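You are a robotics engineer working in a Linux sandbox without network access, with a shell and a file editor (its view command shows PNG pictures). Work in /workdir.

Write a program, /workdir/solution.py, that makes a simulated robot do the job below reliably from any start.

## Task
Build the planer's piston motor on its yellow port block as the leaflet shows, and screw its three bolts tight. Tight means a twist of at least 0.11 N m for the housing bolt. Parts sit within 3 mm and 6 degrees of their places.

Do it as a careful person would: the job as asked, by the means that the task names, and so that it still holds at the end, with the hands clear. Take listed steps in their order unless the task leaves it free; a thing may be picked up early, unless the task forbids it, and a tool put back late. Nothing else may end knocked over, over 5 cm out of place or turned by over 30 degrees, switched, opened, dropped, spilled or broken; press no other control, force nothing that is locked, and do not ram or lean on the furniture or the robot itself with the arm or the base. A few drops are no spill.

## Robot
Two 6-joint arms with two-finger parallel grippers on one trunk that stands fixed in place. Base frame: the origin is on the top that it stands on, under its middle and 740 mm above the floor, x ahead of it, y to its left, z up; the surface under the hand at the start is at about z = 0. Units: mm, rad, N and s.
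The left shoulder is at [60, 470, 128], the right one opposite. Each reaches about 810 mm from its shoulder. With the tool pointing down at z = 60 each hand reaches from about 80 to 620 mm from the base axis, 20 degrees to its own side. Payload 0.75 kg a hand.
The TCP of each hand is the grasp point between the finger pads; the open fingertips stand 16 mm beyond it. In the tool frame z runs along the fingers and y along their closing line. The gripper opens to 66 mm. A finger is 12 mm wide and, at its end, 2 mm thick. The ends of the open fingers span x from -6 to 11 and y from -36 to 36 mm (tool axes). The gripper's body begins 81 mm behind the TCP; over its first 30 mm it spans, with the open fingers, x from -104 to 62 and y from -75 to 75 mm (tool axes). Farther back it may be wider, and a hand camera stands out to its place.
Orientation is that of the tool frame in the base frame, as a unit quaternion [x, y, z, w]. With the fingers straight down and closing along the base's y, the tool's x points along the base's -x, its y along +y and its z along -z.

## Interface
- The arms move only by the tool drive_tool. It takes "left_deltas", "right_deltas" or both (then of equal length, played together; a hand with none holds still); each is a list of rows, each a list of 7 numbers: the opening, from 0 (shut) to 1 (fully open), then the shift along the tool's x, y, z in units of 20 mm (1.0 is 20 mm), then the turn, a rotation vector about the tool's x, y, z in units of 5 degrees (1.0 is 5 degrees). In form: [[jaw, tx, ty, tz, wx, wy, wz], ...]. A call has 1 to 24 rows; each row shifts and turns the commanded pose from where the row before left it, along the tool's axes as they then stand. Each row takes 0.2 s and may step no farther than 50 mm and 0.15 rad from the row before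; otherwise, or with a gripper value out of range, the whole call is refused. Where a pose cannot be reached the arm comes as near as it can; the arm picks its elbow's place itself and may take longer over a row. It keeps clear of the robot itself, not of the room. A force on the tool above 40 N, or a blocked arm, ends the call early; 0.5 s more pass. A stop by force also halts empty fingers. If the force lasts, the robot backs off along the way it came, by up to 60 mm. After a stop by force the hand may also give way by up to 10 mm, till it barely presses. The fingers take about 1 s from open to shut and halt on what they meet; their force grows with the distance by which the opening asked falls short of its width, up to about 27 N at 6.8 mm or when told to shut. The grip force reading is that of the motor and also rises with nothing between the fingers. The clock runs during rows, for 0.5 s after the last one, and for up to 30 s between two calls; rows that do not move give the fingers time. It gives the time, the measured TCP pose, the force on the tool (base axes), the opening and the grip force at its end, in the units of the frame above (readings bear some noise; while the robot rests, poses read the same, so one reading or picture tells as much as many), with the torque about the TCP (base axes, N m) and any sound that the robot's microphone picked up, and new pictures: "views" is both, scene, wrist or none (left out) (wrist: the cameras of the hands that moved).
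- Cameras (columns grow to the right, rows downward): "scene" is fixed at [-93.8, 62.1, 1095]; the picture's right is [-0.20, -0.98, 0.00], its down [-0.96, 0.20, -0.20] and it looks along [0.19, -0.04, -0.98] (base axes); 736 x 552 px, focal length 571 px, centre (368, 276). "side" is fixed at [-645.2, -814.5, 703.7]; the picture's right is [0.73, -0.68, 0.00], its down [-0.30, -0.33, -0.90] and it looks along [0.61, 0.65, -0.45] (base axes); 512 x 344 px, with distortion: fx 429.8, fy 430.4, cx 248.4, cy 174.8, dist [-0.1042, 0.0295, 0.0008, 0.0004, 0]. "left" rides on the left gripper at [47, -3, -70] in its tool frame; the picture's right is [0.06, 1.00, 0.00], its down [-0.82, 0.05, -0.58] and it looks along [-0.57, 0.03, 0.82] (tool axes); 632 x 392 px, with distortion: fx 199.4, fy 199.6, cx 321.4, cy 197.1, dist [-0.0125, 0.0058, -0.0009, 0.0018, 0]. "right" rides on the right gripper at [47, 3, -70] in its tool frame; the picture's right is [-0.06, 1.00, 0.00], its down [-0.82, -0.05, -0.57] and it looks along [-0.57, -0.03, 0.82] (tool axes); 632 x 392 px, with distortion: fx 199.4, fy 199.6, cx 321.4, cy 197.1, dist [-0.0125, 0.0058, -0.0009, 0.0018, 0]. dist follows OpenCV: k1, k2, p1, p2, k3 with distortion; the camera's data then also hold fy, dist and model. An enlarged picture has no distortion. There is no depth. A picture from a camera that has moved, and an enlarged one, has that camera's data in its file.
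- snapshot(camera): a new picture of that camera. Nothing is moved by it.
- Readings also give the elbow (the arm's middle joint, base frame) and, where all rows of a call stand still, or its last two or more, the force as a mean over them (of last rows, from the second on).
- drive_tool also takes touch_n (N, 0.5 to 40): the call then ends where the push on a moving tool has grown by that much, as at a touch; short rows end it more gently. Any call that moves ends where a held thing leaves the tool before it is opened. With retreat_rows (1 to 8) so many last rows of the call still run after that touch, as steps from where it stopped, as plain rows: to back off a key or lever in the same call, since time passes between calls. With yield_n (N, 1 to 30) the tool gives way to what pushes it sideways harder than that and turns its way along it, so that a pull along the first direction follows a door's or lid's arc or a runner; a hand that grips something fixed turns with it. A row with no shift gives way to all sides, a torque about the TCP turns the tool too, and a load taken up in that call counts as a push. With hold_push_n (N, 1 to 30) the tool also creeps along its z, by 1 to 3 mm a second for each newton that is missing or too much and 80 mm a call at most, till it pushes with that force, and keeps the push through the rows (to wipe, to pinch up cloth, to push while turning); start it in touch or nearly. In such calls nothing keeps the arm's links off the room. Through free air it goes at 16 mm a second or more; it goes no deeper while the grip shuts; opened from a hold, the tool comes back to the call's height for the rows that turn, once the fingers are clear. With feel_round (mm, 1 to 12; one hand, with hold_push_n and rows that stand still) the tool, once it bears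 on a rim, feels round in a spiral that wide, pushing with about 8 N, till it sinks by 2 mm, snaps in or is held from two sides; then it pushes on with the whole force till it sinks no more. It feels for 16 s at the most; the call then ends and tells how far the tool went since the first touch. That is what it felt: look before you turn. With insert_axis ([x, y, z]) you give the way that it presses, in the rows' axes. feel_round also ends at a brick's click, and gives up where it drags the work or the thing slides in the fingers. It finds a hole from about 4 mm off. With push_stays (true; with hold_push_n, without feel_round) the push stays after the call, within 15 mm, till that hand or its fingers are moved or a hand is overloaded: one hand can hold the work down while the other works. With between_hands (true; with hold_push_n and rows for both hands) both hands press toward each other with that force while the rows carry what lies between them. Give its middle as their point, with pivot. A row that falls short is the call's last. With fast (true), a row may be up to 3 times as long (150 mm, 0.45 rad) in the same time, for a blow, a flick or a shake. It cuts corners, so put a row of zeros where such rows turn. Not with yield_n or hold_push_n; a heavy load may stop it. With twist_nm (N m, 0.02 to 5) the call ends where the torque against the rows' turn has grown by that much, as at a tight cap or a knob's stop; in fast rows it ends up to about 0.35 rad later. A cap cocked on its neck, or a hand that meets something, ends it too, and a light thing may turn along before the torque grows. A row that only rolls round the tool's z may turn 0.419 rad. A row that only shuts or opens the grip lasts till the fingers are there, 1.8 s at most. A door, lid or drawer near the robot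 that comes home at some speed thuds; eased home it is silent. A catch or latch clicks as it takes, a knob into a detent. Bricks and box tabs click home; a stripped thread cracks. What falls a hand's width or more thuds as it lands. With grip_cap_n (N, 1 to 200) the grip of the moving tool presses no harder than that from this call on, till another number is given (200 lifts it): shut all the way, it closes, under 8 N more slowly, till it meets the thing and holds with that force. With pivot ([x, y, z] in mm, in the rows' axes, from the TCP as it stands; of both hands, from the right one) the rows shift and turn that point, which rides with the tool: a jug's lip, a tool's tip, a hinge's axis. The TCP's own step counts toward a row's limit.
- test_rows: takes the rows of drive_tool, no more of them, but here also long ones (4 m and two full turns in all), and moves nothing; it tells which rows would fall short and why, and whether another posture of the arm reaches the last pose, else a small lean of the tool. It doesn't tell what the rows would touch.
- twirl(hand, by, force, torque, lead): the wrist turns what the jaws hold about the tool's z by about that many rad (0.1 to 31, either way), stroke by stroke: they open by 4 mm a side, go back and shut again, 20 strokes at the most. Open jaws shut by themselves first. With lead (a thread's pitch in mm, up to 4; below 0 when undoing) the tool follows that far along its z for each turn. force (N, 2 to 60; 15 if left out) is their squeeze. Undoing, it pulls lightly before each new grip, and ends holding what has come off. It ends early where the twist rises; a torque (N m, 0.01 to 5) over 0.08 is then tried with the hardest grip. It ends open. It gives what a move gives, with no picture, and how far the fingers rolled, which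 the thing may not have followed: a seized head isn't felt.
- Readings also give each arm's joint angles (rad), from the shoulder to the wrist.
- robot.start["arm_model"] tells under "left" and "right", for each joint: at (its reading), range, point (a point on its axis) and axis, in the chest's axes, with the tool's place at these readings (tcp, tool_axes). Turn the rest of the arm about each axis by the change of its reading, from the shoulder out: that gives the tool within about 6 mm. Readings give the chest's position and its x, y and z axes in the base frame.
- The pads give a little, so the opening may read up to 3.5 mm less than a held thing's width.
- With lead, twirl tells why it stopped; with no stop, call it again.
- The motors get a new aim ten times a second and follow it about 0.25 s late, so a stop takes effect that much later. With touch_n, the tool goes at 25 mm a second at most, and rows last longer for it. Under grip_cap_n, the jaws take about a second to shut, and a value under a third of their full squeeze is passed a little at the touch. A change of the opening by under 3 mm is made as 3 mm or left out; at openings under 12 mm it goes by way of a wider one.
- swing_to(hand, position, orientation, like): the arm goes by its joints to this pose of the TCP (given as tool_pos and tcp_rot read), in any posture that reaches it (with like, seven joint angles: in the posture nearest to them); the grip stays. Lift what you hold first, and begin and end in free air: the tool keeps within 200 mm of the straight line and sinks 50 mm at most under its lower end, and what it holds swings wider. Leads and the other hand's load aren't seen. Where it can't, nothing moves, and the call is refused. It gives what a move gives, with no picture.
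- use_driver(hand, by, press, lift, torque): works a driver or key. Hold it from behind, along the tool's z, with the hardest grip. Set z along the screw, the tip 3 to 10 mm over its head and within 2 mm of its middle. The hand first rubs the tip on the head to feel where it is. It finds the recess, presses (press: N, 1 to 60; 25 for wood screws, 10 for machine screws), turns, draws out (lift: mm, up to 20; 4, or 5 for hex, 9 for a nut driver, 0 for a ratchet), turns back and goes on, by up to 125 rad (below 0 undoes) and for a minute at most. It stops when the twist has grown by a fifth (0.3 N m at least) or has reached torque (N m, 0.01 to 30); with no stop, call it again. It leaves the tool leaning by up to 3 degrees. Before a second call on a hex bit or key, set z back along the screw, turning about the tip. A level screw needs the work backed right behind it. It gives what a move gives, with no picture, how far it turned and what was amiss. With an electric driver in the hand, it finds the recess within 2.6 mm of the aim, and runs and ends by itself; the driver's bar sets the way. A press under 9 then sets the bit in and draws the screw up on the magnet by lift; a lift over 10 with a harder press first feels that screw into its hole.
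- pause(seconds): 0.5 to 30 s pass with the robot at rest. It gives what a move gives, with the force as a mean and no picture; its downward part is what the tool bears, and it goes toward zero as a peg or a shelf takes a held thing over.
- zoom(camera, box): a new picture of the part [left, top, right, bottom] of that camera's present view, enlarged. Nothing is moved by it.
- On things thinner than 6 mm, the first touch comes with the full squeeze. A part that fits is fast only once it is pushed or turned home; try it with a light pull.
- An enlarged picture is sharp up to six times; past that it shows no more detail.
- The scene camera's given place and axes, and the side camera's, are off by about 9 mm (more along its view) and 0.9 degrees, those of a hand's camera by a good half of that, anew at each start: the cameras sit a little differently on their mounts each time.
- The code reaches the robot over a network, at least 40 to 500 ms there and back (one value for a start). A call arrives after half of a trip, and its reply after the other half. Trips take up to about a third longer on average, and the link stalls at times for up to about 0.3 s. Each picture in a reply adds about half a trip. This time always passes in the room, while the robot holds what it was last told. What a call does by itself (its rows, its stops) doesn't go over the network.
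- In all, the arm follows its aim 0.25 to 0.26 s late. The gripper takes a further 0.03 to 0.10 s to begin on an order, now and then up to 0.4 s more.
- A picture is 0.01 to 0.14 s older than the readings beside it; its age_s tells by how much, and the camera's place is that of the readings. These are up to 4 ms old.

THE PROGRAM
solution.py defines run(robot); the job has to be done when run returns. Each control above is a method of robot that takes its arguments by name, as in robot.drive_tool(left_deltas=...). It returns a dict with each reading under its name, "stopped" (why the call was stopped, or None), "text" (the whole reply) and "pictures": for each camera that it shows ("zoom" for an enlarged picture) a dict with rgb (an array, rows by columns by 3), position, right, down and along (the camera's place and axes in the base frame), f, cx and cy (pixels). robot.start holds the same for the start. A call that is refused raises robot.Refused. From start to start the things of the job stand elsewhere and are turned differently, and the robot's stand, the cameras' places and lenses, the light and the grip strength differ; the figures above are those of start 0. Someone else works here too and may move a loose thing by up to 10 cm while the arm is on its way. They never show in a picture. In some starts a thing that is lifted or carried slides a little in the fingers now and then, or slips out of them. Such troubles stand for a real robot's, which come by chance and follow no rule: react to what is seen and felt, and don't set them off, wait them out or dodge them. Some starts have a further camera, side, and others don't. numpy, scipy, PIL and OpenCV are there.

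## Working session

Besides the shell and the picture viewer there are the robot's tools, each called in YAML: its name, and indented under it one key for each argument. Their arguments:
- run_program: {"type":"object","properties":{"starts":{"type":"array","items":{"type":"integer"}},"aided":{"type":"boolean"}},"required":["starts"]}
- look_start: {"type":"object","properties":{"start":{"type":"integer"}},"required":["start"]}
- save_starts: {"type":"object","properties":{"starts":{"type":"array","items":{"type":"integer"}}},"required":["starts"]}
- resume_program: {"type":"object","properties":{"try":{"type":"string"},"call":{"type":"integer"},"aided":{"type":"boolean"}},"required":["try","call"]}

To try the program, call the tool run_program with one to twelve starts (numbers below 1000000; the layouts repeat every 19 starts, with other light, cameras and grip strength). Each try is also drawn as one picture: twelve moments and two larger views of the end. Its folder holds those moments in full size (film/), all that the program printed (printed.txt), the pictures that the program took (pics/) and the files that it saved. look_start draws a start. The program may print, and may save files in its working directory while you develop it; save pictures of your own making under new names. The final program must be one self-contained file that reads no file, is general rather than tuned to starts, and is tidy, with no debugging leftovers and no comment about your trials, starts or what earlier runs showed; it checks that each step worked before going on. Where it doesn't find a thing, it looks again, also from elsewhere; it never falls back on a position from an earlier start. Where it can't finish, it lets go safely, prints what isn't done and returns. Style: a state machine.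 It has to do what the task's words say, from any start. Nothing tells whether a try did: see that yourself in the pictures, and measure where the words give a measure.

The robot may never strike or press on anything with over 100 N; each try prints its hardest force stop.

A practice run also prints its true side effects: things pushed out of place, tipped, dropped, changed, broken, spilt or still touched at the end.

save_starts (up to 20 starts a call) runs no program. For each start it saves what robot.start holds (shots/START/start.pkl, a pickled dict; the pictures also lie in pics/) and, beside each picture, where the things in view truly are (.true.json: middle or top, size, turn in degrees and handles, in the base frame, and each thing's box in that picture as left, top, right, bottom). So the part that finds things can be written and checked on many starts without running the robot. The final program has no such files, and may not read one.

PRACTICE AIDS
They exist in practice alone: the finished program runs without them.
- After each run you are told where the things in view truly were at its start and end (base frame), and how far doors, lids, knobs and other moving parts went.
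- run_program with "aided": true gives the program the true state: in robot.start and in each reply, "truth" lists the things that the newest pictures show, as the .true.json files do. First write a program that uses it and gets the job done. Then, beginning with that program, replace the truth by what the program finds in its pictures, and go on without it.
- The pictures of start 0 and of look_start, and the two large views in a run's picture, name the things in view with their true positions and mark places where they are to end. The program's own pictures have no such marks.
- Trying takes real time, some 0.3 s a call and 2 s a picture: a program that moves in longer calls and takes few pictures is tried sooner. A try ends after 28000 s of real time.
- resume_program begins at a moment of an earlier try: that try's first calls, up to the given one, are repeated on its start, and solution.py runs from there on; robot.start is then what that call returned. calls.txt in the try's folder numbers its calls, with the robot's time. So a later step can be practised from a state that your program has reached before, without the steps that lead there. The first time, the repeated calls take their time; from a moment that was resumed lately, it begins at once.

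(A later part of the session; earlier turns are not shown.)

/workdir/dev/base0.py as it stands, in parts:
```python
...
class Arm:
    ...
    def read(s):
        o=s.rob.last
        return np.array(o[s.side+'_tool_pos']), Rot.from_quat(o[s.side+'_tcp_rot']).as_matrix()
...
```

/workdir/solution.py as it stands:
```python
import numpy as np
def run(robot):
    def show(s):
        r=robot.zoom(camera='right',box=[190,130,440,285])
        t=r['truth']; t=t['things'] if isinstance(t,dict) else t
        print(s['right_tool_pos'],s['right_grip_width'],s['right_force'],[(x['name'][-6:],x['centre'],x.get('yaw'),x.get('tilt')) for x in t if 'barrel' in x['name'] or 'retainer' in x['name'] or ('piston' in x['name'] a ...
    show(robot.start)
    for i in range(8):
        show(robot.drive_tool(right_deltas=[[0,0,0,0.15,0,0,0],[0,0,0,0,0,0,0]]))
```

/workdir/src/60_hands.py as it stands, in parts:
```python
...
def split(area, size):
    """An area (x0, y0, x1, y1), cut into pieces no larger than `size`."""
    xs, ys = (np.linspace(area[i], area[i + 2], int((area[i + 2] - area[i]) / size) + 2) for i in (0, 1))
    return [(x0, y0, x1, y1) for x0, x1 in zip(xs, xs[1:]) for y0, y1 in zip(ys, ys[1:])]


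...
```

View /workdir/pics/c1.png

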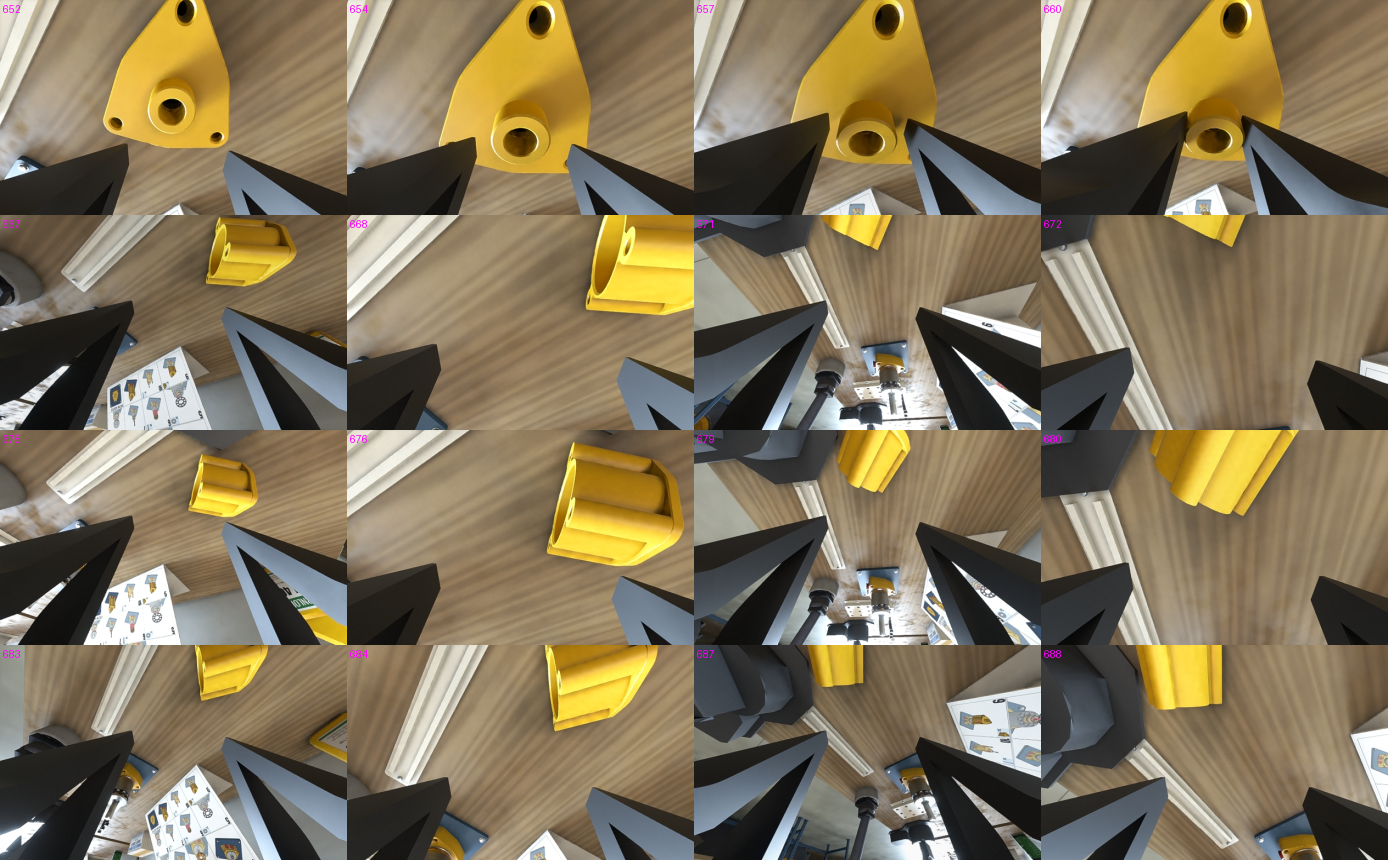

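```bash
cd /workdir; cat > dev/slips.py <<'EOF'
import glob,re,collections
C=collections.defaultdict(list); n=0
for f in sorted(glob.glob('/workdir/runs/0*/notes.txt')):
    L=open(f).read().split('\n'); n+=1
    for i,l in enumerate(L):
        if 'TROUBLE' in l and 'left the tool' in l:
            w=l.split(); part=' '.join(w[3:5]) if not w[4].isdigit() else w[3]
            out='?'
            for m in L[i+1:]:
                if 'CONFIRM' in m and 'True' in m: out=m.split()[-1]; break
                if 'STATE' in m and 'give_up' in m: out='LOST'; break
            C[part].append('%s:%s:%s'%(f[14:17]+'/'+f.split('start')[1].split('/')[0],w[2][:3],out))
print(n)
for k,v in C.items(): print(k,len(v),' '.join(v))
EOF
python3 dev/slips.py
```

```text
163
piston 20 025/1:fet:LOST 025/13:fet:? 026/26:fet:LOST 026/26:fet:LOST 027/29:fit:LOST 027/31:fet:? 028/1:fet:LOST 031/1:fet:0 037/2:han:90 042/8:fet:0 043/43:fet:0 045/1:fet:89 045/1:han:89 045/10:fit:89 045/10:fet:0 045/8:fet:0 047/10:fet:0 047/53:fit:88 049/59:fet:5 049/61:fet:1
cylinder barrel 2 027/29:fet:LOST 042/10:fit:0
piston retainer 5 027/30:fit:LOST 027/33:fit:? 028/2:fit:LOST 040/2:fit:LOST 045/2:fet:0
housing bolt 12 027/32:fet:? 027/33:fet:? 028/2:fet:LOST 042/3:fet:1 042/5:fet:2 043/2:fet:0 044/3:fet:87 044/3:fet:LOST 044/6:fet:86 045/10:fet:4 047/10:fet:0 047/51:fet:0
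valve plate 6 028/1:fet:LOST 031/1:fit:0 037/1:fet:21 037/1:fet:8 037/2:fit:1 045/11:fet:0
drive shaft 1 040/1:fet:1
motor housing 2 043/43:fit:0 047/51:fit:0
```

```bash
cd /workdir; ls; wc -l src/*; cat build.sh; ls dev
```

```text
__pycache__
build.sh
dev
pics
runs
shots
solution.py
src
start0
   134 src/00_head.py
   147 src/10_shapes.py
    78 src/15_parts.py
   256 src/20_vision.py
    33 src/25_fingers.py
   101 src/30_estimate.py
   307 src/40_arm.py
   240 src/50_sight.py
   323 src/60_hands.py
   192 src/70_fitting.py
   291 src/80_job.py
  2102 total
#!/bin/bash
# usage: build.sh final | build.sh [experiment.py ...]
cd /workdir
if [ "$1" = final ]; then cat src/*.py > solution.py; else cat src/*.py dev/harness.py "$@" > solution.py; fi
python3 -m py_compile solution.py && wc -l solution.py
012_start0.pkl
012_start3.pkl
a1.py
a2.py
a3.py
a4.py
a5.py
a6.py
a7.py
a8.py
a9.py
b1.py
b2.py
b3.py
b4.py
b5.py
b6.py
b7.py
b8.py
base0.py
body1.py
bt1.py
bt2.py
bt3.py
bt4.py
bt5.py
bt6.py
bta.pkl
btb.pkl
btc.pkl
c1.py
c10.py
c2.py
c3.py
c4.py
c5.py
c6.py
c7.py
c8.py
c9.py
cb.py
d1.py
d2.py
d3.py
d4.py
d5.py
drift.py
drop.py
drop2.py
e1.py
e10.py
e11.py
e12.py
e13.py
e14.py
e15.py
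e2.py
e3.py
e4.py
e48.py
e49.py
e5.py
e50.py
e6.py
e7.py
e8.py
e9.py
ed.py
ent.py
f1.py
f2.py
f3.py
f4.py
f5.py
f6.py
f7.py
f8.py
f9.py
fallen.pkl
falls.py
g1.py
g2.py
g3.py
h1.py
h2.py
h3.py
h4.py
h5.py
h6.py
h7.py
harness.py
helpers.py
k1.py
kin.py
lib.py
mix1.py
mix2.py
mkset.py
mkset2.py
n.sh
p1.py
p2.py
p3.py
plot.py
r.sh
raw.py
rel.py
roll.py
rot1.py
rot2.py
rot3.py
s1.py
scene0.npz
seat.py
seat2.py
setup5.py
show.py
slips.py
solution_040.py
src_022
src_025
src_026
src_027
src_028
src_031
src_035
src_041
src_042
src_044
src_045
src_047
sum.py
t.py
t_drift.py
t_drift2.py
t_drift3.py
t_kin.py
t_rot.py
t_survey.py
t_up.py
tri.pkl
xn.pkl
yaws.py
```

```bash
cd /workdir; cat src/00_head.py src/10_shapes.py src/15_parts.py
```

```text
"""Builds the piston motor on its port block and tightens the three housing bolts.

Every part is found and followed by fitting a model of its edges to the pictures. The hands are
steered joint by joint, with the joints' friction allowed for, until the held part is seen to stand
over its place. Units: mm, rad and N; poses are 4 x 4 matrices.
"""
import contextlib
import copy
import dataclasses
import functools

import cv2
import numpy as np
from scipy.spatial.transform import Rotation

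DEG = np.pi / 180
UP = np.array([0.0, 0.0, 1.0])
DOWN = np.diag([-1.0, 1.0, -1.0])
OPENING = 66.0
TIP = 18.15


class Trouble(Exception):
    """A step did not go as it should."""


class Lost(Trouble):
    """A thing is nowhere to be seen."""


# ---------------------------------------------------------------------------------------- poses

def pose(position=(0, 0, 0), rotation=None):
    T = np.eye(4)
    T[:3, 3] = position
    if rotation is not None:
        T[:3, :3] = rotation
    return T


def rot(vector):
    return cv2.Rodrigues(np.asarray(vector, float))[0]


def rotvec(R):
    return Rotation.from_matrix(R).as_rotvec()


def upright(x=0.0, y=0.0, z=0.0, yaw=0.0):
    return pose((x, y, z), rot(UP * yaw))


def pointing_down(point, heading, lean=0.0):
    """A tool pose whose camera faces along `heading`. The fingers point down, and by `lean` ahead."""
    return pose(point, rot(UP * heading) @ DOWN @ rot([0, -lean, 0]))


def raised(T, height):
    return pose(UP * height) @ T


def inv(T):
    return pose(-T[:3, :3].T @ T[:3, 3], T[:3, :3].T)


def apply(T, points):
    return np.asarray(points, float) @ T[:3, :3].T + T[:3, 3]


def moved(T, twist):
    """T shifted by twist[:3] and turned about its own origin by twist[3:], both in outer axes."""
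    return pose(T[:3, 3] + twist[:3], rot(twist[3:]) @ T[:3, :3])


def twist_between(A, B):
    """The twist that takes pose A to pose B."""
    return np.r_[B[:3, 3] - A[:3, 3], rotvec(B[:3, :3] @ A[:3, :3].T)]


def spread(T, sigmas):
    """The covariance, in outer axes, of a twist with these spreads along and about T's own axes."""
    axes = np.kron(np.eye(2), T[:3, :3])
    return axes @ np.diag(np.square(sigmas)) @ axes.T


def carried(lever):
    """The matrix that refers a twist to a point `lever` away from its origin."""
    matrix = np.eye(6)
    matrix[:3, 3:] = np.cross(np.eye(3), lever).T
    return matrix


def yaw_of(T):
    return np.arctan2(T[1, 0] - T[0, 1], T[0, 0] + T[1, 1])


def tilt_of(T):
    return np.arccos(np.clip(T[2, 2], -1, 1))


def slant_of(grip):
    """By how much the foot of a held part points ahead of the fingers."""
    return np.arctan2(grip[0, 2], -grip[2, 2])


def azimuth_of(T):
    """The direction in which a tilted pose's z leans."""
    return np.arctan2(T[1, 2], T[0, 2])


def is_fallen(T):
    return tilt_of(T) > 35 * DEG


def distance_across(a, b):
    """The distance between two points as seen from above."""
    return np.hypot(a[0] - b[0], a[1] - b[1])


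def wrap(angle, period=2 * np.pi):
    return (angle + period / 2) % period - period / 2


def aligned(T, other, period):
    """T turned about its z by whole periods, till it is most nearly in line with the other pose."""
    turn = yaw_of(T) - yaw_of(other)
    return T @ upright(yaw=wrap(turn, period) - turn)


def ring(radius, count, phase=0.0):
    angles = phase + 2 * np.pi * np.arange(count) / count
    return np.c_[radius * np.cos(angles), radius * np.sin(angles)]


# --------------------------------------------------------------------------------------- shapes

def outline(discs, grow, spacing=1.0):
    """Evenly spaced points and outward normals on the convex hull of discs (x, y, radius)."""
    normals = ring(1.0, 720, 0.001)
    owner = np.argmax(normals @ discs[:, :2].T + discs[:, 2], axis=1)
    rim = discs[owner, :2] + normals * (discs[owner, 2:] + grow)
    rim, normals = np.r_[rim, rim[:1]], np.r_[normals, normals[:1]]
    along = np.r_[0, np.cumsum(np.linalg.norm(np.diff(rim, axis=0), axis=1))]
    count = max(12, int(along[-1] / spacing))
    stations = (np.arange(count) + 0.5) * along[-1] / count
    both = np.array([np.interp(stations, along, column) for column in np.c_[rim, normals].T]).T
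    return both[:, :2], both[:, 2:]


def radii_between(profile, z0, z1):
    """The radii of a profile [(radius, z), ...] at the two ends of a slab, or None outside it."""
    for (ra, za), (rb, zb) in zip(profile, profile[1:]):
        if za <= z0 and z1 <= zb and zb > za:
            return [ra + (rb - ra) * (z - za) / (zb - za) for z in (z0, z1)]
    return None


class Solid:
    """An upright solid with round holes.

    Its cross-section is the convex hull of `discs`, grown by the radius that `profile` gives for
    each height. `holes` is a list of (centres, profile). Profiles run from the bottom up; a third
    entry False in a profile's point marks an edge that is too faint to be looked for.
    """

    def __init__(self, profile, holes=(), discs=((0, 0, 0),), spacing=1.0):
        self.discs = np.array(discs, float)
        self.profile = [point[:2] for point in profile]
        self.rims = [(self.discs, point[0], point[1], 1) for point in profile if point[2:] != (False,)]
        bores = []
        for centres, bore in holes:
            centres = np.array(centres, float).reshape(-1, 2)
            bores.append((centres, [point[:2] for point in bore]))
            self.rims += [(np.array([[x, y, 0]]), point[0], point[1], -1)
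                          for point in bore if point[2:] != (False,) for x, y in centres]
        self.spacing, self.top = spacing, self.profile[-1][1]
        self.faces = ring(1.0, 48)
        self.support = (self.faces @ self.discs[:, :2].T + self.discs[:, 2]).max(axis=1)
        levels = sorted({z for _, z in self.profile} | {z for _, bore in bores for _, z in bore})
        self.slabs = []
        for z0, z1 in zip(levels, levels[1:]):
            outer = radii_between(self.profile, z0, z1)
            inner = [(centres, radii_between(bore, z0, z1)) for centres, bore in bores]
            if outer is not None:
                self.slabs.append((z0, z1, outer, [hole for hole in inner if hole[1] is not None]))

    def edges(self):
        """Points on the solid's rims, with the rims' directions there."""
        points, tangents = [np.zeros((0, 3))], [np.zeros((0, 3))]
        for discs, grow, z, _ in self.rims:
            rim, normals = outline(discs, grow, self.spacing)
            points.append(np.c_[rim, np.full(len(rim), z)])
            tangents.append(np.c_[-normals[:, 1], normals[:, 0], np.zeros(len(rim))])
        return np.vstack(points), np.vstack(tangents)

    def skin(self):
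        """A few points all over the outside."""
        return np.array([(x, y, z) for grow, z in self.profile for x, y in outline(self.discs, grow, 12)[0]])

    def limbs(self, eye):
        """Points on the lines where a round solid's sides turn away from the eye."""
        points, tangents = [np.zeros((0, 3))], [np.zeros((0, 3))]
        centre = self.discs[0, :2]
        offset = eye[:2] - centre
        reach, bearing = np.hypot(*offset), np.arctan2(offset[1], offset[0])
        for (ra, za), (rb, zb) in zip(self.profile, self.profile[1:]):
            if len(self.discs) == 1 and ra == rb and zb - za > 2.5 and reach > 1.2 * ra:
                heights = np.arange(za + 0.5, zb - 0.4, self.spacing)
                for angle in bearing + np.arccos(ra / reach) * np.array([-1, 1]):
                    points.append(np.c_[np.tile(centre + ring(ra, 1, angle)[0], (len(heights), 1)), heights])
                    tangents.append(np.tile(UP, (len(heights), 1)))
        return np.vstack(points), np.vstack(tangents)

    def gaps(self, points):
        """How far points lie outside the solid's widest outline."""
        return (points[:, :2] @ self.faces.T - self.support).max(axis=1) - max(radius for radius, _ in self.profile)

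    def hides(self, points, eye, slack):
        """Which points the solid hides from the eye; it counts as thinner all round by `slack`."""
        hidden = np.zeros(len(points), bool)
        rays = eye - points
        rise = np.where(np.abs(rays[:, 2]) < 1e-6, 1e-6, rays[:, 2])
        for z0, z1, outer, holes in self.slabs:
            t = np.clip((np.array([[z0 + 0.02], [z1 - 0.02]]) - points[:, 2]) / rise, 0, 1)
            index = np.flatnonzero((t[0] != t[1]) & ~hidden)
            ends = points[index] + t[:, index, None] * rays[index]
            share = (ends[..., 2] - z0) / (z1 - z0)
            crossed = self._crosses(ends[..., :2], outer[0] + (outer[1] - outer[0]) * share - slack)
            for centres, (ra, rb) in holes:
                gaps = np.linalg.norm(ends[:, :, None, :2] - centres, axis=3)
                crossed &= ~(gaps < (ra + (rb - ra) * share + slack)[..., None]).all(axis=0).any(axis=1)
            hidden[index[crossed]] = True
        return hidden

    def _crosses(self, ends, radii):
        if len(self.discs) == 1:
            a, step = ends[0] - self.discs[0, :2], ends[1] - ends[0]
            s = np.clip(-(a * step).sum(axis=1) / ((step ** 2).sum(axis=1) + 1e-9), 0, 1)
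            return np.any([np.linalg.norm(a + u[:, None] * step, axis=1) < radii[0] + u * (radii[1] - radii[0])
                           for u in (s, 0 * s, 0 * s + 1)], axis=0)
        a, b = ends @ self.faces.T - self.support - radii[..., None]
        s = a / np.where(a == b, 1e-9, a - b)
        enter = np.where(a > 0, np.where(b > 0, 2, s), 0).max(axis=1)
        leave = np.where((b > 0) & (a <= 0), s, 1).min(axis=1)
        return enter < leave


class Shape:
    """A rigid thing made of solids. It looks the same after a turn by `period` about its z.

    `lines` lists further edges, each as a row of points.
    """

    def __init__(self, name, solids, period=0.0, lines=()):
        self.name, self.solids, self.period = name, solids, period
        edges = [solid.edges() for solid in solids]
        for line in lines:
            steps = np.gradient(line, axis=0)
            edges.append((line, steps / np.linalg.norm(steps, axis=1, keepdims=True)))
        self.points, self.tangents = map(np.vstack, zip(*edges))
        self.skin = np.vstack([solid.skin() for solid in solids])
        self.height = max(solid.top for solid in solids)
        self.middle = UP * self.height / 2
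        self.radius = np.hypot(*self.points[:, :2].T).max()

    def box(self, T, margin):
        """Points that enclose the shape at the pose T."""
        return apply(T, [(x, y, z) for x, y in ring(self.radius + margin, 12) for z in (0, self.height)])

    def bottom(self, T):
        """The height of the shape's lowest point at the pose T."""
        return apply(T, self.skin)[:, 2].min()

    def contours(self, eye):
        parts = [(self.points, self.tangents)] + [solid.limbs(eye) for solid in self.solids]
        return map(np.vstack, zip(*parts))

    def hides(self, points, eye, slack):
        return np.any([solid.hides(points, eye, slack) for solid in self.solids], axis=0)


AXIS = (0, 0)
LUGS = ring(47, 3)
BORES = ring(21.5, 9)
FLANGE = [(x, y, 10) for x, y in LUGS] + [(0, 0, 40)]
WASHERS = [(x, y) for x in (-63, 63) for y in (-73, 73)]
PINS = [(-24, 0), (24, 0)]
BLOCK = Shape("port block", [
    Solid([(0, 0), (0, 10)], discs=[(x, y, 8) for x in (-67, 67) for y in (-77, 77)], spacing=2),
    *[Solid([(6.85, 10, False), (6.85, 11.3)], discs=[(x, y, 0)]) for x, y in WASHERS],
    Solid([(0, 10), (0, 44)], [(LUGS, [(4.1, 20, False), (4.1, 41.8), (6.4, 44)])], FLANGE),
    Solid([(32, 44), (32, 46.8), (30.8, 48)]),
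    Solid([(10, 48), (10, 57.5), (8.5, 59)], [(AXIS, [(5.4, 48, False), (5.4, 57.5), (6.85, 59)])]),
    *[Solid([(2, 48), (2, 51, False), (0.5, 53, False)], discs=[(x, y, 0)], spacing=0.7) for x, y in PINS],
], 2 * np.pi)
VALVE = Shape("valve plate", [Solid([(29.5, 0), (29.5, 4.65, False), (29.15, 5)], [
    (AXIS, [(10.35, 0), (10.35, 3.8), (11.55, 5)]), (PINS, [(2.65, 0), (2.65, 3.8), (3.85, 5)])])], np.pi,
    [np.c_[ring(radius, 136, phase)[:35], np.full(35, 5)] for radius in (19, 23.9) for phase in (45 * DEG, 225 * DEG)])
BARREL = Shape("cylinder barrel", [
    Solid([(30, 0), (30, 39.8, False), (29.8, 40)], [(BORES, [(6.2, 5, False), (6.2, 39.2), (7, 40)])]),
    Solid([(10, 40), (10, 47.1), (9.1, 48)], [(AXIS, [(7.3, 40, False), (7.3, 47), (8.3, 48)])])], 40 * DEG)
GUIDE = Shape("ball guide", [Solid([(14.5, 0), (14.5, 7.6), (14.1, 8), (12.55, 8), (12.3, 11, False), (11.2, 14)],
                                   [(AXIS, [(11.3, 0, False), (10.35, 1), (10.35, 14)])], spacing=0.6)])
RETAINER = Shape("piston retainer", [Solid([(30, 0), (30, 3.65, False), (29.65, 4)], [
    (AXIS, [(13, 0), (13, 4)]), (BORES, [(6.57, 0), (6.57, 4)])])], 40 * DEG)
PISTON = Shape("piston", [Solid([(4.4, 0), (5.95, 1.6), (5.95, 34.6), (5.2, 35.4), (5.2, 36.3, False), (5.9, 39, False),
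                                 (5.9, 45, False), (7, 45), (7, 49)], spacing=0.5)])


def rotor(heads):
    """The retainer, with the heads of pistons at these places on it."""
    solids = [Solid([(7, 4), (7, 8)], discs=[(x, y, 0)], spacing=0.8) for x, y in heads]
    return Shape("rotor", RETAINER.solids + solids, 2 * np.pi if 0 < len(heads) < len(BORES) else RETAINER.period)


ROTOR = rotor(BORES)
SHAFT = Shape("drive shaft", [Solid([(5, 0), (5, 15, False), (5.8, 15, False), (5.8, 22, False), (7.2, 24, False),
                                     (7.2, 46.5, False), (9.5, 46.5), (9.5, 60), (8, 61.5), (8, 105.5), (6.5, 107)],
                                    spacing=0.6)], 40 * DEG)
THRUST = Shape("thrust plate", [Solid([(29.5, 0), (29.5, 4.65, False), (29.15, 5)],
                                      [(AXIS, [(9.95, 0), (9.95, 3.8), (11.15, 5)])])])
HOUSING = Shape("motor housing", [
    Solid([(36.4, 0), (36.4, 72, False)]),
    *[Solid([(10, 0), (10, 72, False)], discs=[(x, y, 0)]) for x, y in LUGS],
    Solid([(0, 72), (0, 79.8, False), (-0.2, 80)], [(LUGS, [(4.5, 72, False), (4.5, 78.8), (5.8, 80)])], FLANGE),
    Solid([(15.1, 80), (15.1, 98)], [(AXIS, [(8.8, 80, False), (8.8, 98)])])], 120 * DEG)
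HEXAGON = np.c_[ring(1, 6, 30 * DEG), np.zeros(6)]
BOLT = Shape("housing bolt", [
    Solid([(2.8, 0, False), (3.9, 2.7), (3.9, 88.5, False), (8.5, 88.5), (8.5, 90.5)], spacing=0.6),
    Solid([(0, 90.5), (0, 98.7)], discs=7.5 * HEXAGON, spacing=0.5),
    Solid([(0, 98.7, False), (0, 100)], discs=6.55 * HEXAGON, spacing=0.5),
], 60 * DEG, [np.linspace(corner + 91 * UP, corner + 98.3 * UP, 14) for corner in 7.5 * HEXAGON])

TRAY_HOLES = [(x, y) for x in (-46, 0, 46) for y in (-46, 0, 46)]
TRAY = Shape("piston tray", [
    Solid([(0, 0, False), (0, 4)], discs=[(x, y, 5) for x in (-58, 58) for y in (-78, 78)], spacing=2),
    Solid([(0, 4, False), (0, 18.3)], [(TRAY_HOLES, [(7.4, 4, False), (7.4, 18.3)])],
          [(x, y, 4) for x in (-59, 59) for y in (-59, 59)], spacing=1.5)], np.pi)
SHAFT_HOLE = (0, 69)
BOLT_HOLES = [(0, 23), (0, -23), (0, -69)]
STAND = Shape("bolt stand", [
    Solid([(0, 0, False), (0, 4)], discs=[(x, y, 5) for x in (-13, 13) for y in (-100, 100)], spacing=1.5),
    Solid([(0, 4, False), (0, 34)],
          [(SHAFT_HOLE, [(8.2, 4, False), (8.2, 34)]), (BOLT_HOLES, [(5.1, 4, False), (5.1, 34)])],
          [(x, y, 4) for x in (-14, 14) for y in (-81, 81)], spacing=1.5)], 2 * np.pi)
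RAIL_TOP = 13.0
RAIL = Shape("plate rail", [Solid([(0, 0, False), (0, RAIL_TOP)], spacing=3,
                                  discs=[(x, y, 1) for x in (-125, 125) for y in (-16, 16)])], np.pi)
DISCS = {BARREL: 40, RETAINER: 4, VALVE: 5, THRUST: 5}
RODS = (PISTON, SHAFT, BOLT)
# How a fallen rod stands out from what it lies on. First the contrast that says nothing either way, then
# stretches of the rod: from and to, offsets on it and beside it, and weights for being warmer and blacker.
TINTS = {PISTON: (0.28, [(39, 48, 4, 10, (1, 0)), (4, 33, 2.5, 9, (-0.6, 0))]),
         SHAFT: (0.0, [(3, 21, 3, 7.5, (-0.3, 0)), (63, 104, 5.5, 10.5, (-0.4, 0))]),
         BOLT: (0.45, [(2, 10, 2.5, 5.5, (0, 0.25)), (14, 86, 2.5, 6.5, (0, 0.25)), (90, 99, 6.5, 10, (0, 0.9))])}
WEIGHTS = {BARREL: 3.5, HOUSING: 3.0, SHAFT: 1.3, VALVE: 0.9, THRUST: 0.9}
# The tilts, in degrees, at which a lost part is looked for. A rod lies flat at the last one.
TILTS = {PISTON: [0, 89], SHAFT: [0, 70, 90], BOLT: [0, 70, 87], VALVE: [0, 20], RETAINER: [0, 20], THRUST: [0, 20],
         GUIDE: [0, 25], BARREL: [0, 15], HOUSING: [0, 10]}
```

```bash
cd /workdir; cat src/80_job.py
```

```text
# ------------------------------------------------------------------------------------------ job

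PATIENCE = 10


class Job(Fitter):
    """The state machine. Each state does one piece of the work, checks it, and gives the next state."""

    def __init__(self, robot):
        super().__init__(robot)
        self.rotor = Thing(ROTOR)
        self.pistons = [Thing(PISTON, self.tray) for _ in TRAY_HOLES]
        self.shaft, self.bolts = Thing(SHAFT, self.stand), [Thing(BOLT, self.stand) for _ in BOLT_HOLES]
        self.plates = [Thing(shape) for shape in (VALVE, RETAINER, THRUST)]
        self.loose = [Thing(shape) for shape in (HOUSING, BARREL, GUIDE)]
        self.steps = self.leaflet()
        self.untightened = self.steps[-len(self.bolts):]
        self.rail, self.clearings = Thing(RAIL), []

    def leaflet(self):
        """The steps in the leaflet's order."""
        block, shaft = self.block, self.shaft
        (valve, retainer, thrust), (housing, barrel, guide) = self.plates, self.loose
        return [
            Step(valve, [Level(block, 59)], Level(block, 48), [block], 0),
            Step(barrel, [Level(block, 59)], Level(block, 53), [block]),
            Step(guide, [Level(barrel, 48)], Level(barrel, 40), [block, barrel], 0),
            Step(retainer, [Level(guide, 14)], Level(barrel, 48), [block, barrel, guide], -7),
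            *[Step(piston, [Level(retainer, 4, bore), Level(barrel, 40, bore)], Level(barrel, 7, bore),
                   [block, retainer, barrel], 50) for piston, bore in zip(self.pistons, BORES)],
            Step(shaft, [Level(barrel, 48), Level(barrel, 17.6, tries=TURNS), Level(block, 59)], Level(barrel, 1.3),
                 [block, barrel, self.rotor]),
            Step(thrust, [Level(shaft, 107), Level(shaft, 61.5)], Level(barrel, 56), [block, barrel, shaft], -3),
            Step(housing, [Level(block, 114), Level(block, 89.5), Level(block, 48)], Level(block, 44), [block]),
            *[Step(bolt, [Level(housing, 80, lug, depth=10)], Level(block, 42, lug), [block, housing], 83, 3.5)
              for bolt, lug in zip(self.bolts, LUGS)]]

    @property
    def step(self):
        return (self.steps + self.untightened)[0]

    def like_steps(self):
        """The steps still to do, from the present one on, whose parts are alike."""
        return [step for step in self.steps if step.part.shape is self.step.part.shape]

    def floors(self, thing):
        """The heights of what a thing may rest on."""
        return [0, RAIL_TOP] if thing in self.plates else [0, TRAY.height] if thing.shape in RODS else [0]

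    def run(self, state):
        while state:
            try:
                state = state()
            except (Trouble, self.robot.Refused, np.linalg.LinAlgError) as trouble:
                print("Trouble:", trouble)
                state = self.after_trouble(state, trouble)

    def after_trouble(self, state, trouble):
        ending = [self.give_up, self.release, self.finish, self.report]
        if state in ending:
            return ending[ending.index(state) + 1]
        self.step.troubles += 1
        if self.step.troubles > PATIENCE or isinstance(trouble, Lost):
            return self.give_up
        self.estimate.loosen(self.arm, np.eye(6) * 0.01 ** 2)
        return state if state in (self.survey, self.measure) else self.recover

    def survey(self):
        """Clears the scene camera's view, and finds the fixtures and the loose parts in it."""
        for arm in self.arms:
            self.park(arm)
        whole = [self.tile(self.scene, BENCH, 25)]
        tiles = [self.tile(self.scene, area, 40) for area in split(BENCH, 300)]
        for thing in self.fixtures + self.loose[:2] + self.plates + self.loose[2:]:
            large, floor = thing.shape not in GRIPS, RAIL_TOP if thing in self.plates else 0
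            self.forget(thing)
            fit, T = self.find_in_scene(whole if large else tiles, thing.shape, floor)
            if fit.support > (0.3 if large else 0.42):
                self.expect(thing, T, 40, turn=0.1)
                self.estimate.update(self.scene, thing, fit)
        return self.measure

    def measure(self):
        """Tunes both hands' cameras on the block, places the racks, and finds what is still missing."""
        self.hunt(self.block)
        for arm in self.arms[::-1]:
            self.tune(self.call_arm(arm.chain.points[0]))
            if arm is self.arms[1]:
                self.read_racks()
        for thing in self.loose + self.plates:
            self.hunt(thing)
        places = np.array([plate.middle[:2] for plate in self.plates])
        dx, dy = np.linalg.svd(places - places.mean(axis=0))[2][0]
        self.expect(self.rail, upright(*places.mean(axis=0), 0, np.arctan2(dy, dx)), 3)
        self.clearings = [raised(self.tray.pose, TRAY.height), self.loose[1].pose]
        self.step.troubles = 0
        return self.fetch

    def hunt(self, thing):
        """Finds a thing with the hands, if the scene camera has not shown it."""
        if thing not in self.things:
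            self.seek(thing, self.floors(thing))
            floor = min(self.floors(thing), key=lambda z: abs(z - thing.pose[2, 3]))
            self.expect(thing, upright(*thing.pose[:2, 3], floor, yaw_of(thing.pose)), 10, turn=0.1)

    def tune(self, arm):
        """Finds where a hand's camera sits and how its arm is bent."""
        arm.jaw = 1.0
        for height, turn in ((200, 0), (170, 1.2), (170, -1.2), (150, 0)):
            self.hover(arm, self.block.middle, height, turn)
            if self.calibrate(arm):
                break
        else:
            raise Trouble("the fingers are not seen")
        self.spot(arm, self.block, 50)
        for turn in (0.6, -0.6):
            self.hover(arm, self.block.middle, 145, turn)
            self.spot(arm, self.block, 10)

    def read_racks(self):
        """Places the tray and the stand, and sees from the side at which end of the stand the shaft is."""
        for rack in (self.tray, self.stand):
            self.hunt(rack)
            arm = self.call_arm(rack.middle)
            for turn in (1, 0):
                self.hover(arm, rack.middle, 190, turn)
                self.spot(arm, rack, 25)
        stand = self.stand
        self.hover(arm, stand.middle, 180, wrap(yaw_of(stand.pose), np.pi) - arm.bearing(stand.middle), 100)
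        self.spot(arm, stand, 25)
        view = self.picture(arm, np.r_[stand.corners(), stand.corners() + UP * 80])

        def likeness(T):
            stand.place = T
            for part, hole in zip([self.shaft] + self.bolts + self.pistons, [SHAFT_HOLE] + BOLT_HOLES + TRAY_HOLES):
                self.expect(part, part.rack.pose @ upright(*hole, 4), 0.9, 0.5, 0.02, 0.5 * (part in self.bolts) + 0.01)
            return sum(self.match(arm, view, part).merit for part in (self.shaft, self.bolts[-1]))
        likeness(max([stand.pose, stand.pose @ upright(yaw=np.pi)], key=likeness))
        for bolt in self.bolts:
            self.observe(arm, view, bolt)

    def fetch(self):
        """Takes the next part: a bolt by its flats, a plate on the rail from beside the rail."""
        step, part = self.step, self.step.part
        headings = np.arange(0, 360, 15) * DEG
        if part.shape is BOLT:
            headings = yaw_of(part.pose) + np.arange(30, 360, 60) * DEG
        elif part in self.plates and abs(part.pose[2, 3] - RAIL_TOP) < 6:
            headings = yaw_of(self.rail.pose) + np.array([0, np.pi])
        arm = self.call_arm(part.middle)
        step.hold = self.grasp(arm, part, headings)
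        step.origin, step.pickup = part.pose, arm.tool()
        self.look(arm, [])
        if part.shape in RODS and is_fallen(part.pose) and not step.hold.makeshift:
            self.dangle(arm)
            return self.hang
        arm.move(raised(arm.tool(), 40), pace=8, free=False)
        return self.shift if step.hold.makeshift else self.fit

    def shift(self):
        """Moves a fallen rod to where it can be taken by its top."""
        self.lay_down(self.arm, self.clearings)
        self.step.troubles += 1
        return self.find if self.step.troubles <= PATIENCE else self.give_up

    def hang(self):
        """Brings a rod that was taken from the side in line with the fingers."""
        for lean in (10, 15, 25, 35, 45):
            if abs(slant_of(self.arm.grip)) > 15 * DEG:
                self.straighten(self.arm, lean * DEG)
        if abs(slant_of(self.arm.grip)) > 60 * DEG:
            raise Trouble("the %s does not swing upright" % self.step.part.shape.name)
        return self.fit

    def fit(self):
        """Sets the held part in its place, or in that of a like part where the hand has more room."""
        step, options = self.step, []
        for other in self.like_steps():
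            if all(cost > 50 for cost, _, _ in options):
                options.append((*self.best_turn(other), other))
        _, turn, other = min(options, key=lambda option: option[0])
        step.swap_places(other)
        self.arm.grip = self.arm.grip @ upright(yaw=turn)
        self.insert(step)
        if step.part is self.shaft:
            self.square_up(step, self.rotor)
        self.let_go(self.arm, upright(*step.seat.position(), yaw_of(step.part.pose)))
        return self.check

    def check(self):
        """Makes sure that the part sits where it belongs."""
        step, part, retainer = self.step, self.step.part, self.plates[1]
        self.spot(self.arm, part, 20, step.marks, step.proof)
        if not self.is_seated(step):
            raise Trouble("the %s is not seated" % part.shape.name)
        if part is retainer:
            part.place = aligned(part.pose, step.place(), RETAINER.period)
        if part.shape is PISTON and self.steps[1].part is self.shaft:
            self.forget(retainer, *self.pistons)
            self.expect(self.rotor, retainer.pose, 0.5, 0.5)
        return self.start_thread if part.shape is BOLT else self.advance

    def start_thread(self):
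        """Screws a bolt a little way in, so that it pins the housing while the others are set."""
        self.screw(self.step, 1)
        return self.advance

    def advance(self):
        self.steps.pop(0).troubles = 0
        return self.fetch if self.steps else self.tighten

    def tighten(self):
        """Screws the next bolt down until it bears the twist with its head on the housing."""
        step = self.step
        if not self.screw(step, 12):
            raise Trouble("a bolt does not get tight")
        self.spot(self.arm, step.part, 10, step.marks)
        if self.height(step, step.gates[0]) > -86.5:
            raise Trouble("a bolt sticks before its head is down")
        self.untightened.pop(0)
        return self.tighten if self.untightened else self.finish

    def recover(self):
        """Draws the hand back, and goes on from what it still holds."""
        step, arm, part = self.step, self.arm, self.step.part
        if arm.holds():
            arm.move(raised(arm.tool(), max(10, self.depth(step) + 20)), pace=8, free=False)
            if step.hold.makeshift:
                return self.shift
            return self.hang if part.shape in RODS and abs(slant_of(arm.grip)) > 25 * DEG else self.fit
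        if arm.load:
            shift = (part.middle - apply(step.origin, part.shape.middle)) * [1, 1, 0]
            arm.load = None
            self.expect(part, pose(shift) @ step.origin, 3)
        if arm.jaw == 0:
            arm.set_jaw(max(arm.width, GRIPS[part.shape][1]) + 10)
        arm.move(raised(arm.tool(), self.headroom(arm, arm.tool()) - arm.tool()[2, 3] + 5), pace=12, free=False)
        if self.steps:
            return self.find
        self.expect(part, part.pose, 1, 2, 0.01, 0.5)
        return self.tighten

    def find(self):
        """Looks for the part again. A fallen one gets the handiest place, and waits for the like ones to go first."""
        step, part = self.step, self.step.part
        guesses = [part.pose]
        if step.origin is not None and distance_across(step.origin[:3, 3], part.pose[:3, 3]) > 5:
            guesses.append(step.origin)
        if distance_across(part.middle, step.seat.position()) < 60 and self.caught(step):
            return self.check if self.is_seated(step) else self.fetch
        self.seek(part, self.floors(part), guesses)
        if is_fallen(part.pose):
            alike, shoulder = self.like_steps(), self.arm.chain.points[0]
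            step.swap_places(min(alike, key=lambda other: distance_across(other.seat.position(), shoulder)))
            self.steps.insert(len(alike) - 1, self.steps.pop(0))
        return self.fetch

    def give_up(self):
        """Carries a held part back to where it came from, unless it is stuck in the motor."""
        if self.arm.holds() and self.depth(self.step) < 0:
            self.travel(self.arm, raised(self.step.pickup, 45))
        return self.release

    def release(self):
        """Lowers a held part till it bears on something, and lets go of it."""
        arm = self.arm
        if arm.holds():
            with contextlib.suppress(Trouble):
                arm.lower(raised(arm.tool(), -arm.load.shape.bottom(arm.load.pose)), 5, 6)
            self.let_go(arm, arm.load.pose)
        return self.finish

    def finish(self):
        self.park(self.arm)
        return self.report

    def report(self):
        if self.steps:
            print("Not fitted:", ", ".join(step.part.shape.name for step in self.steps))
        if self.untightened:
            print("Bolts not tight:", len(self.untightened))
        else:
            print("The motor is built and its bolts are tight.")


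def run(robot):
    cv2.setNumThreads(1)
    job = Job(robot)
    job.run(job.survey)
```

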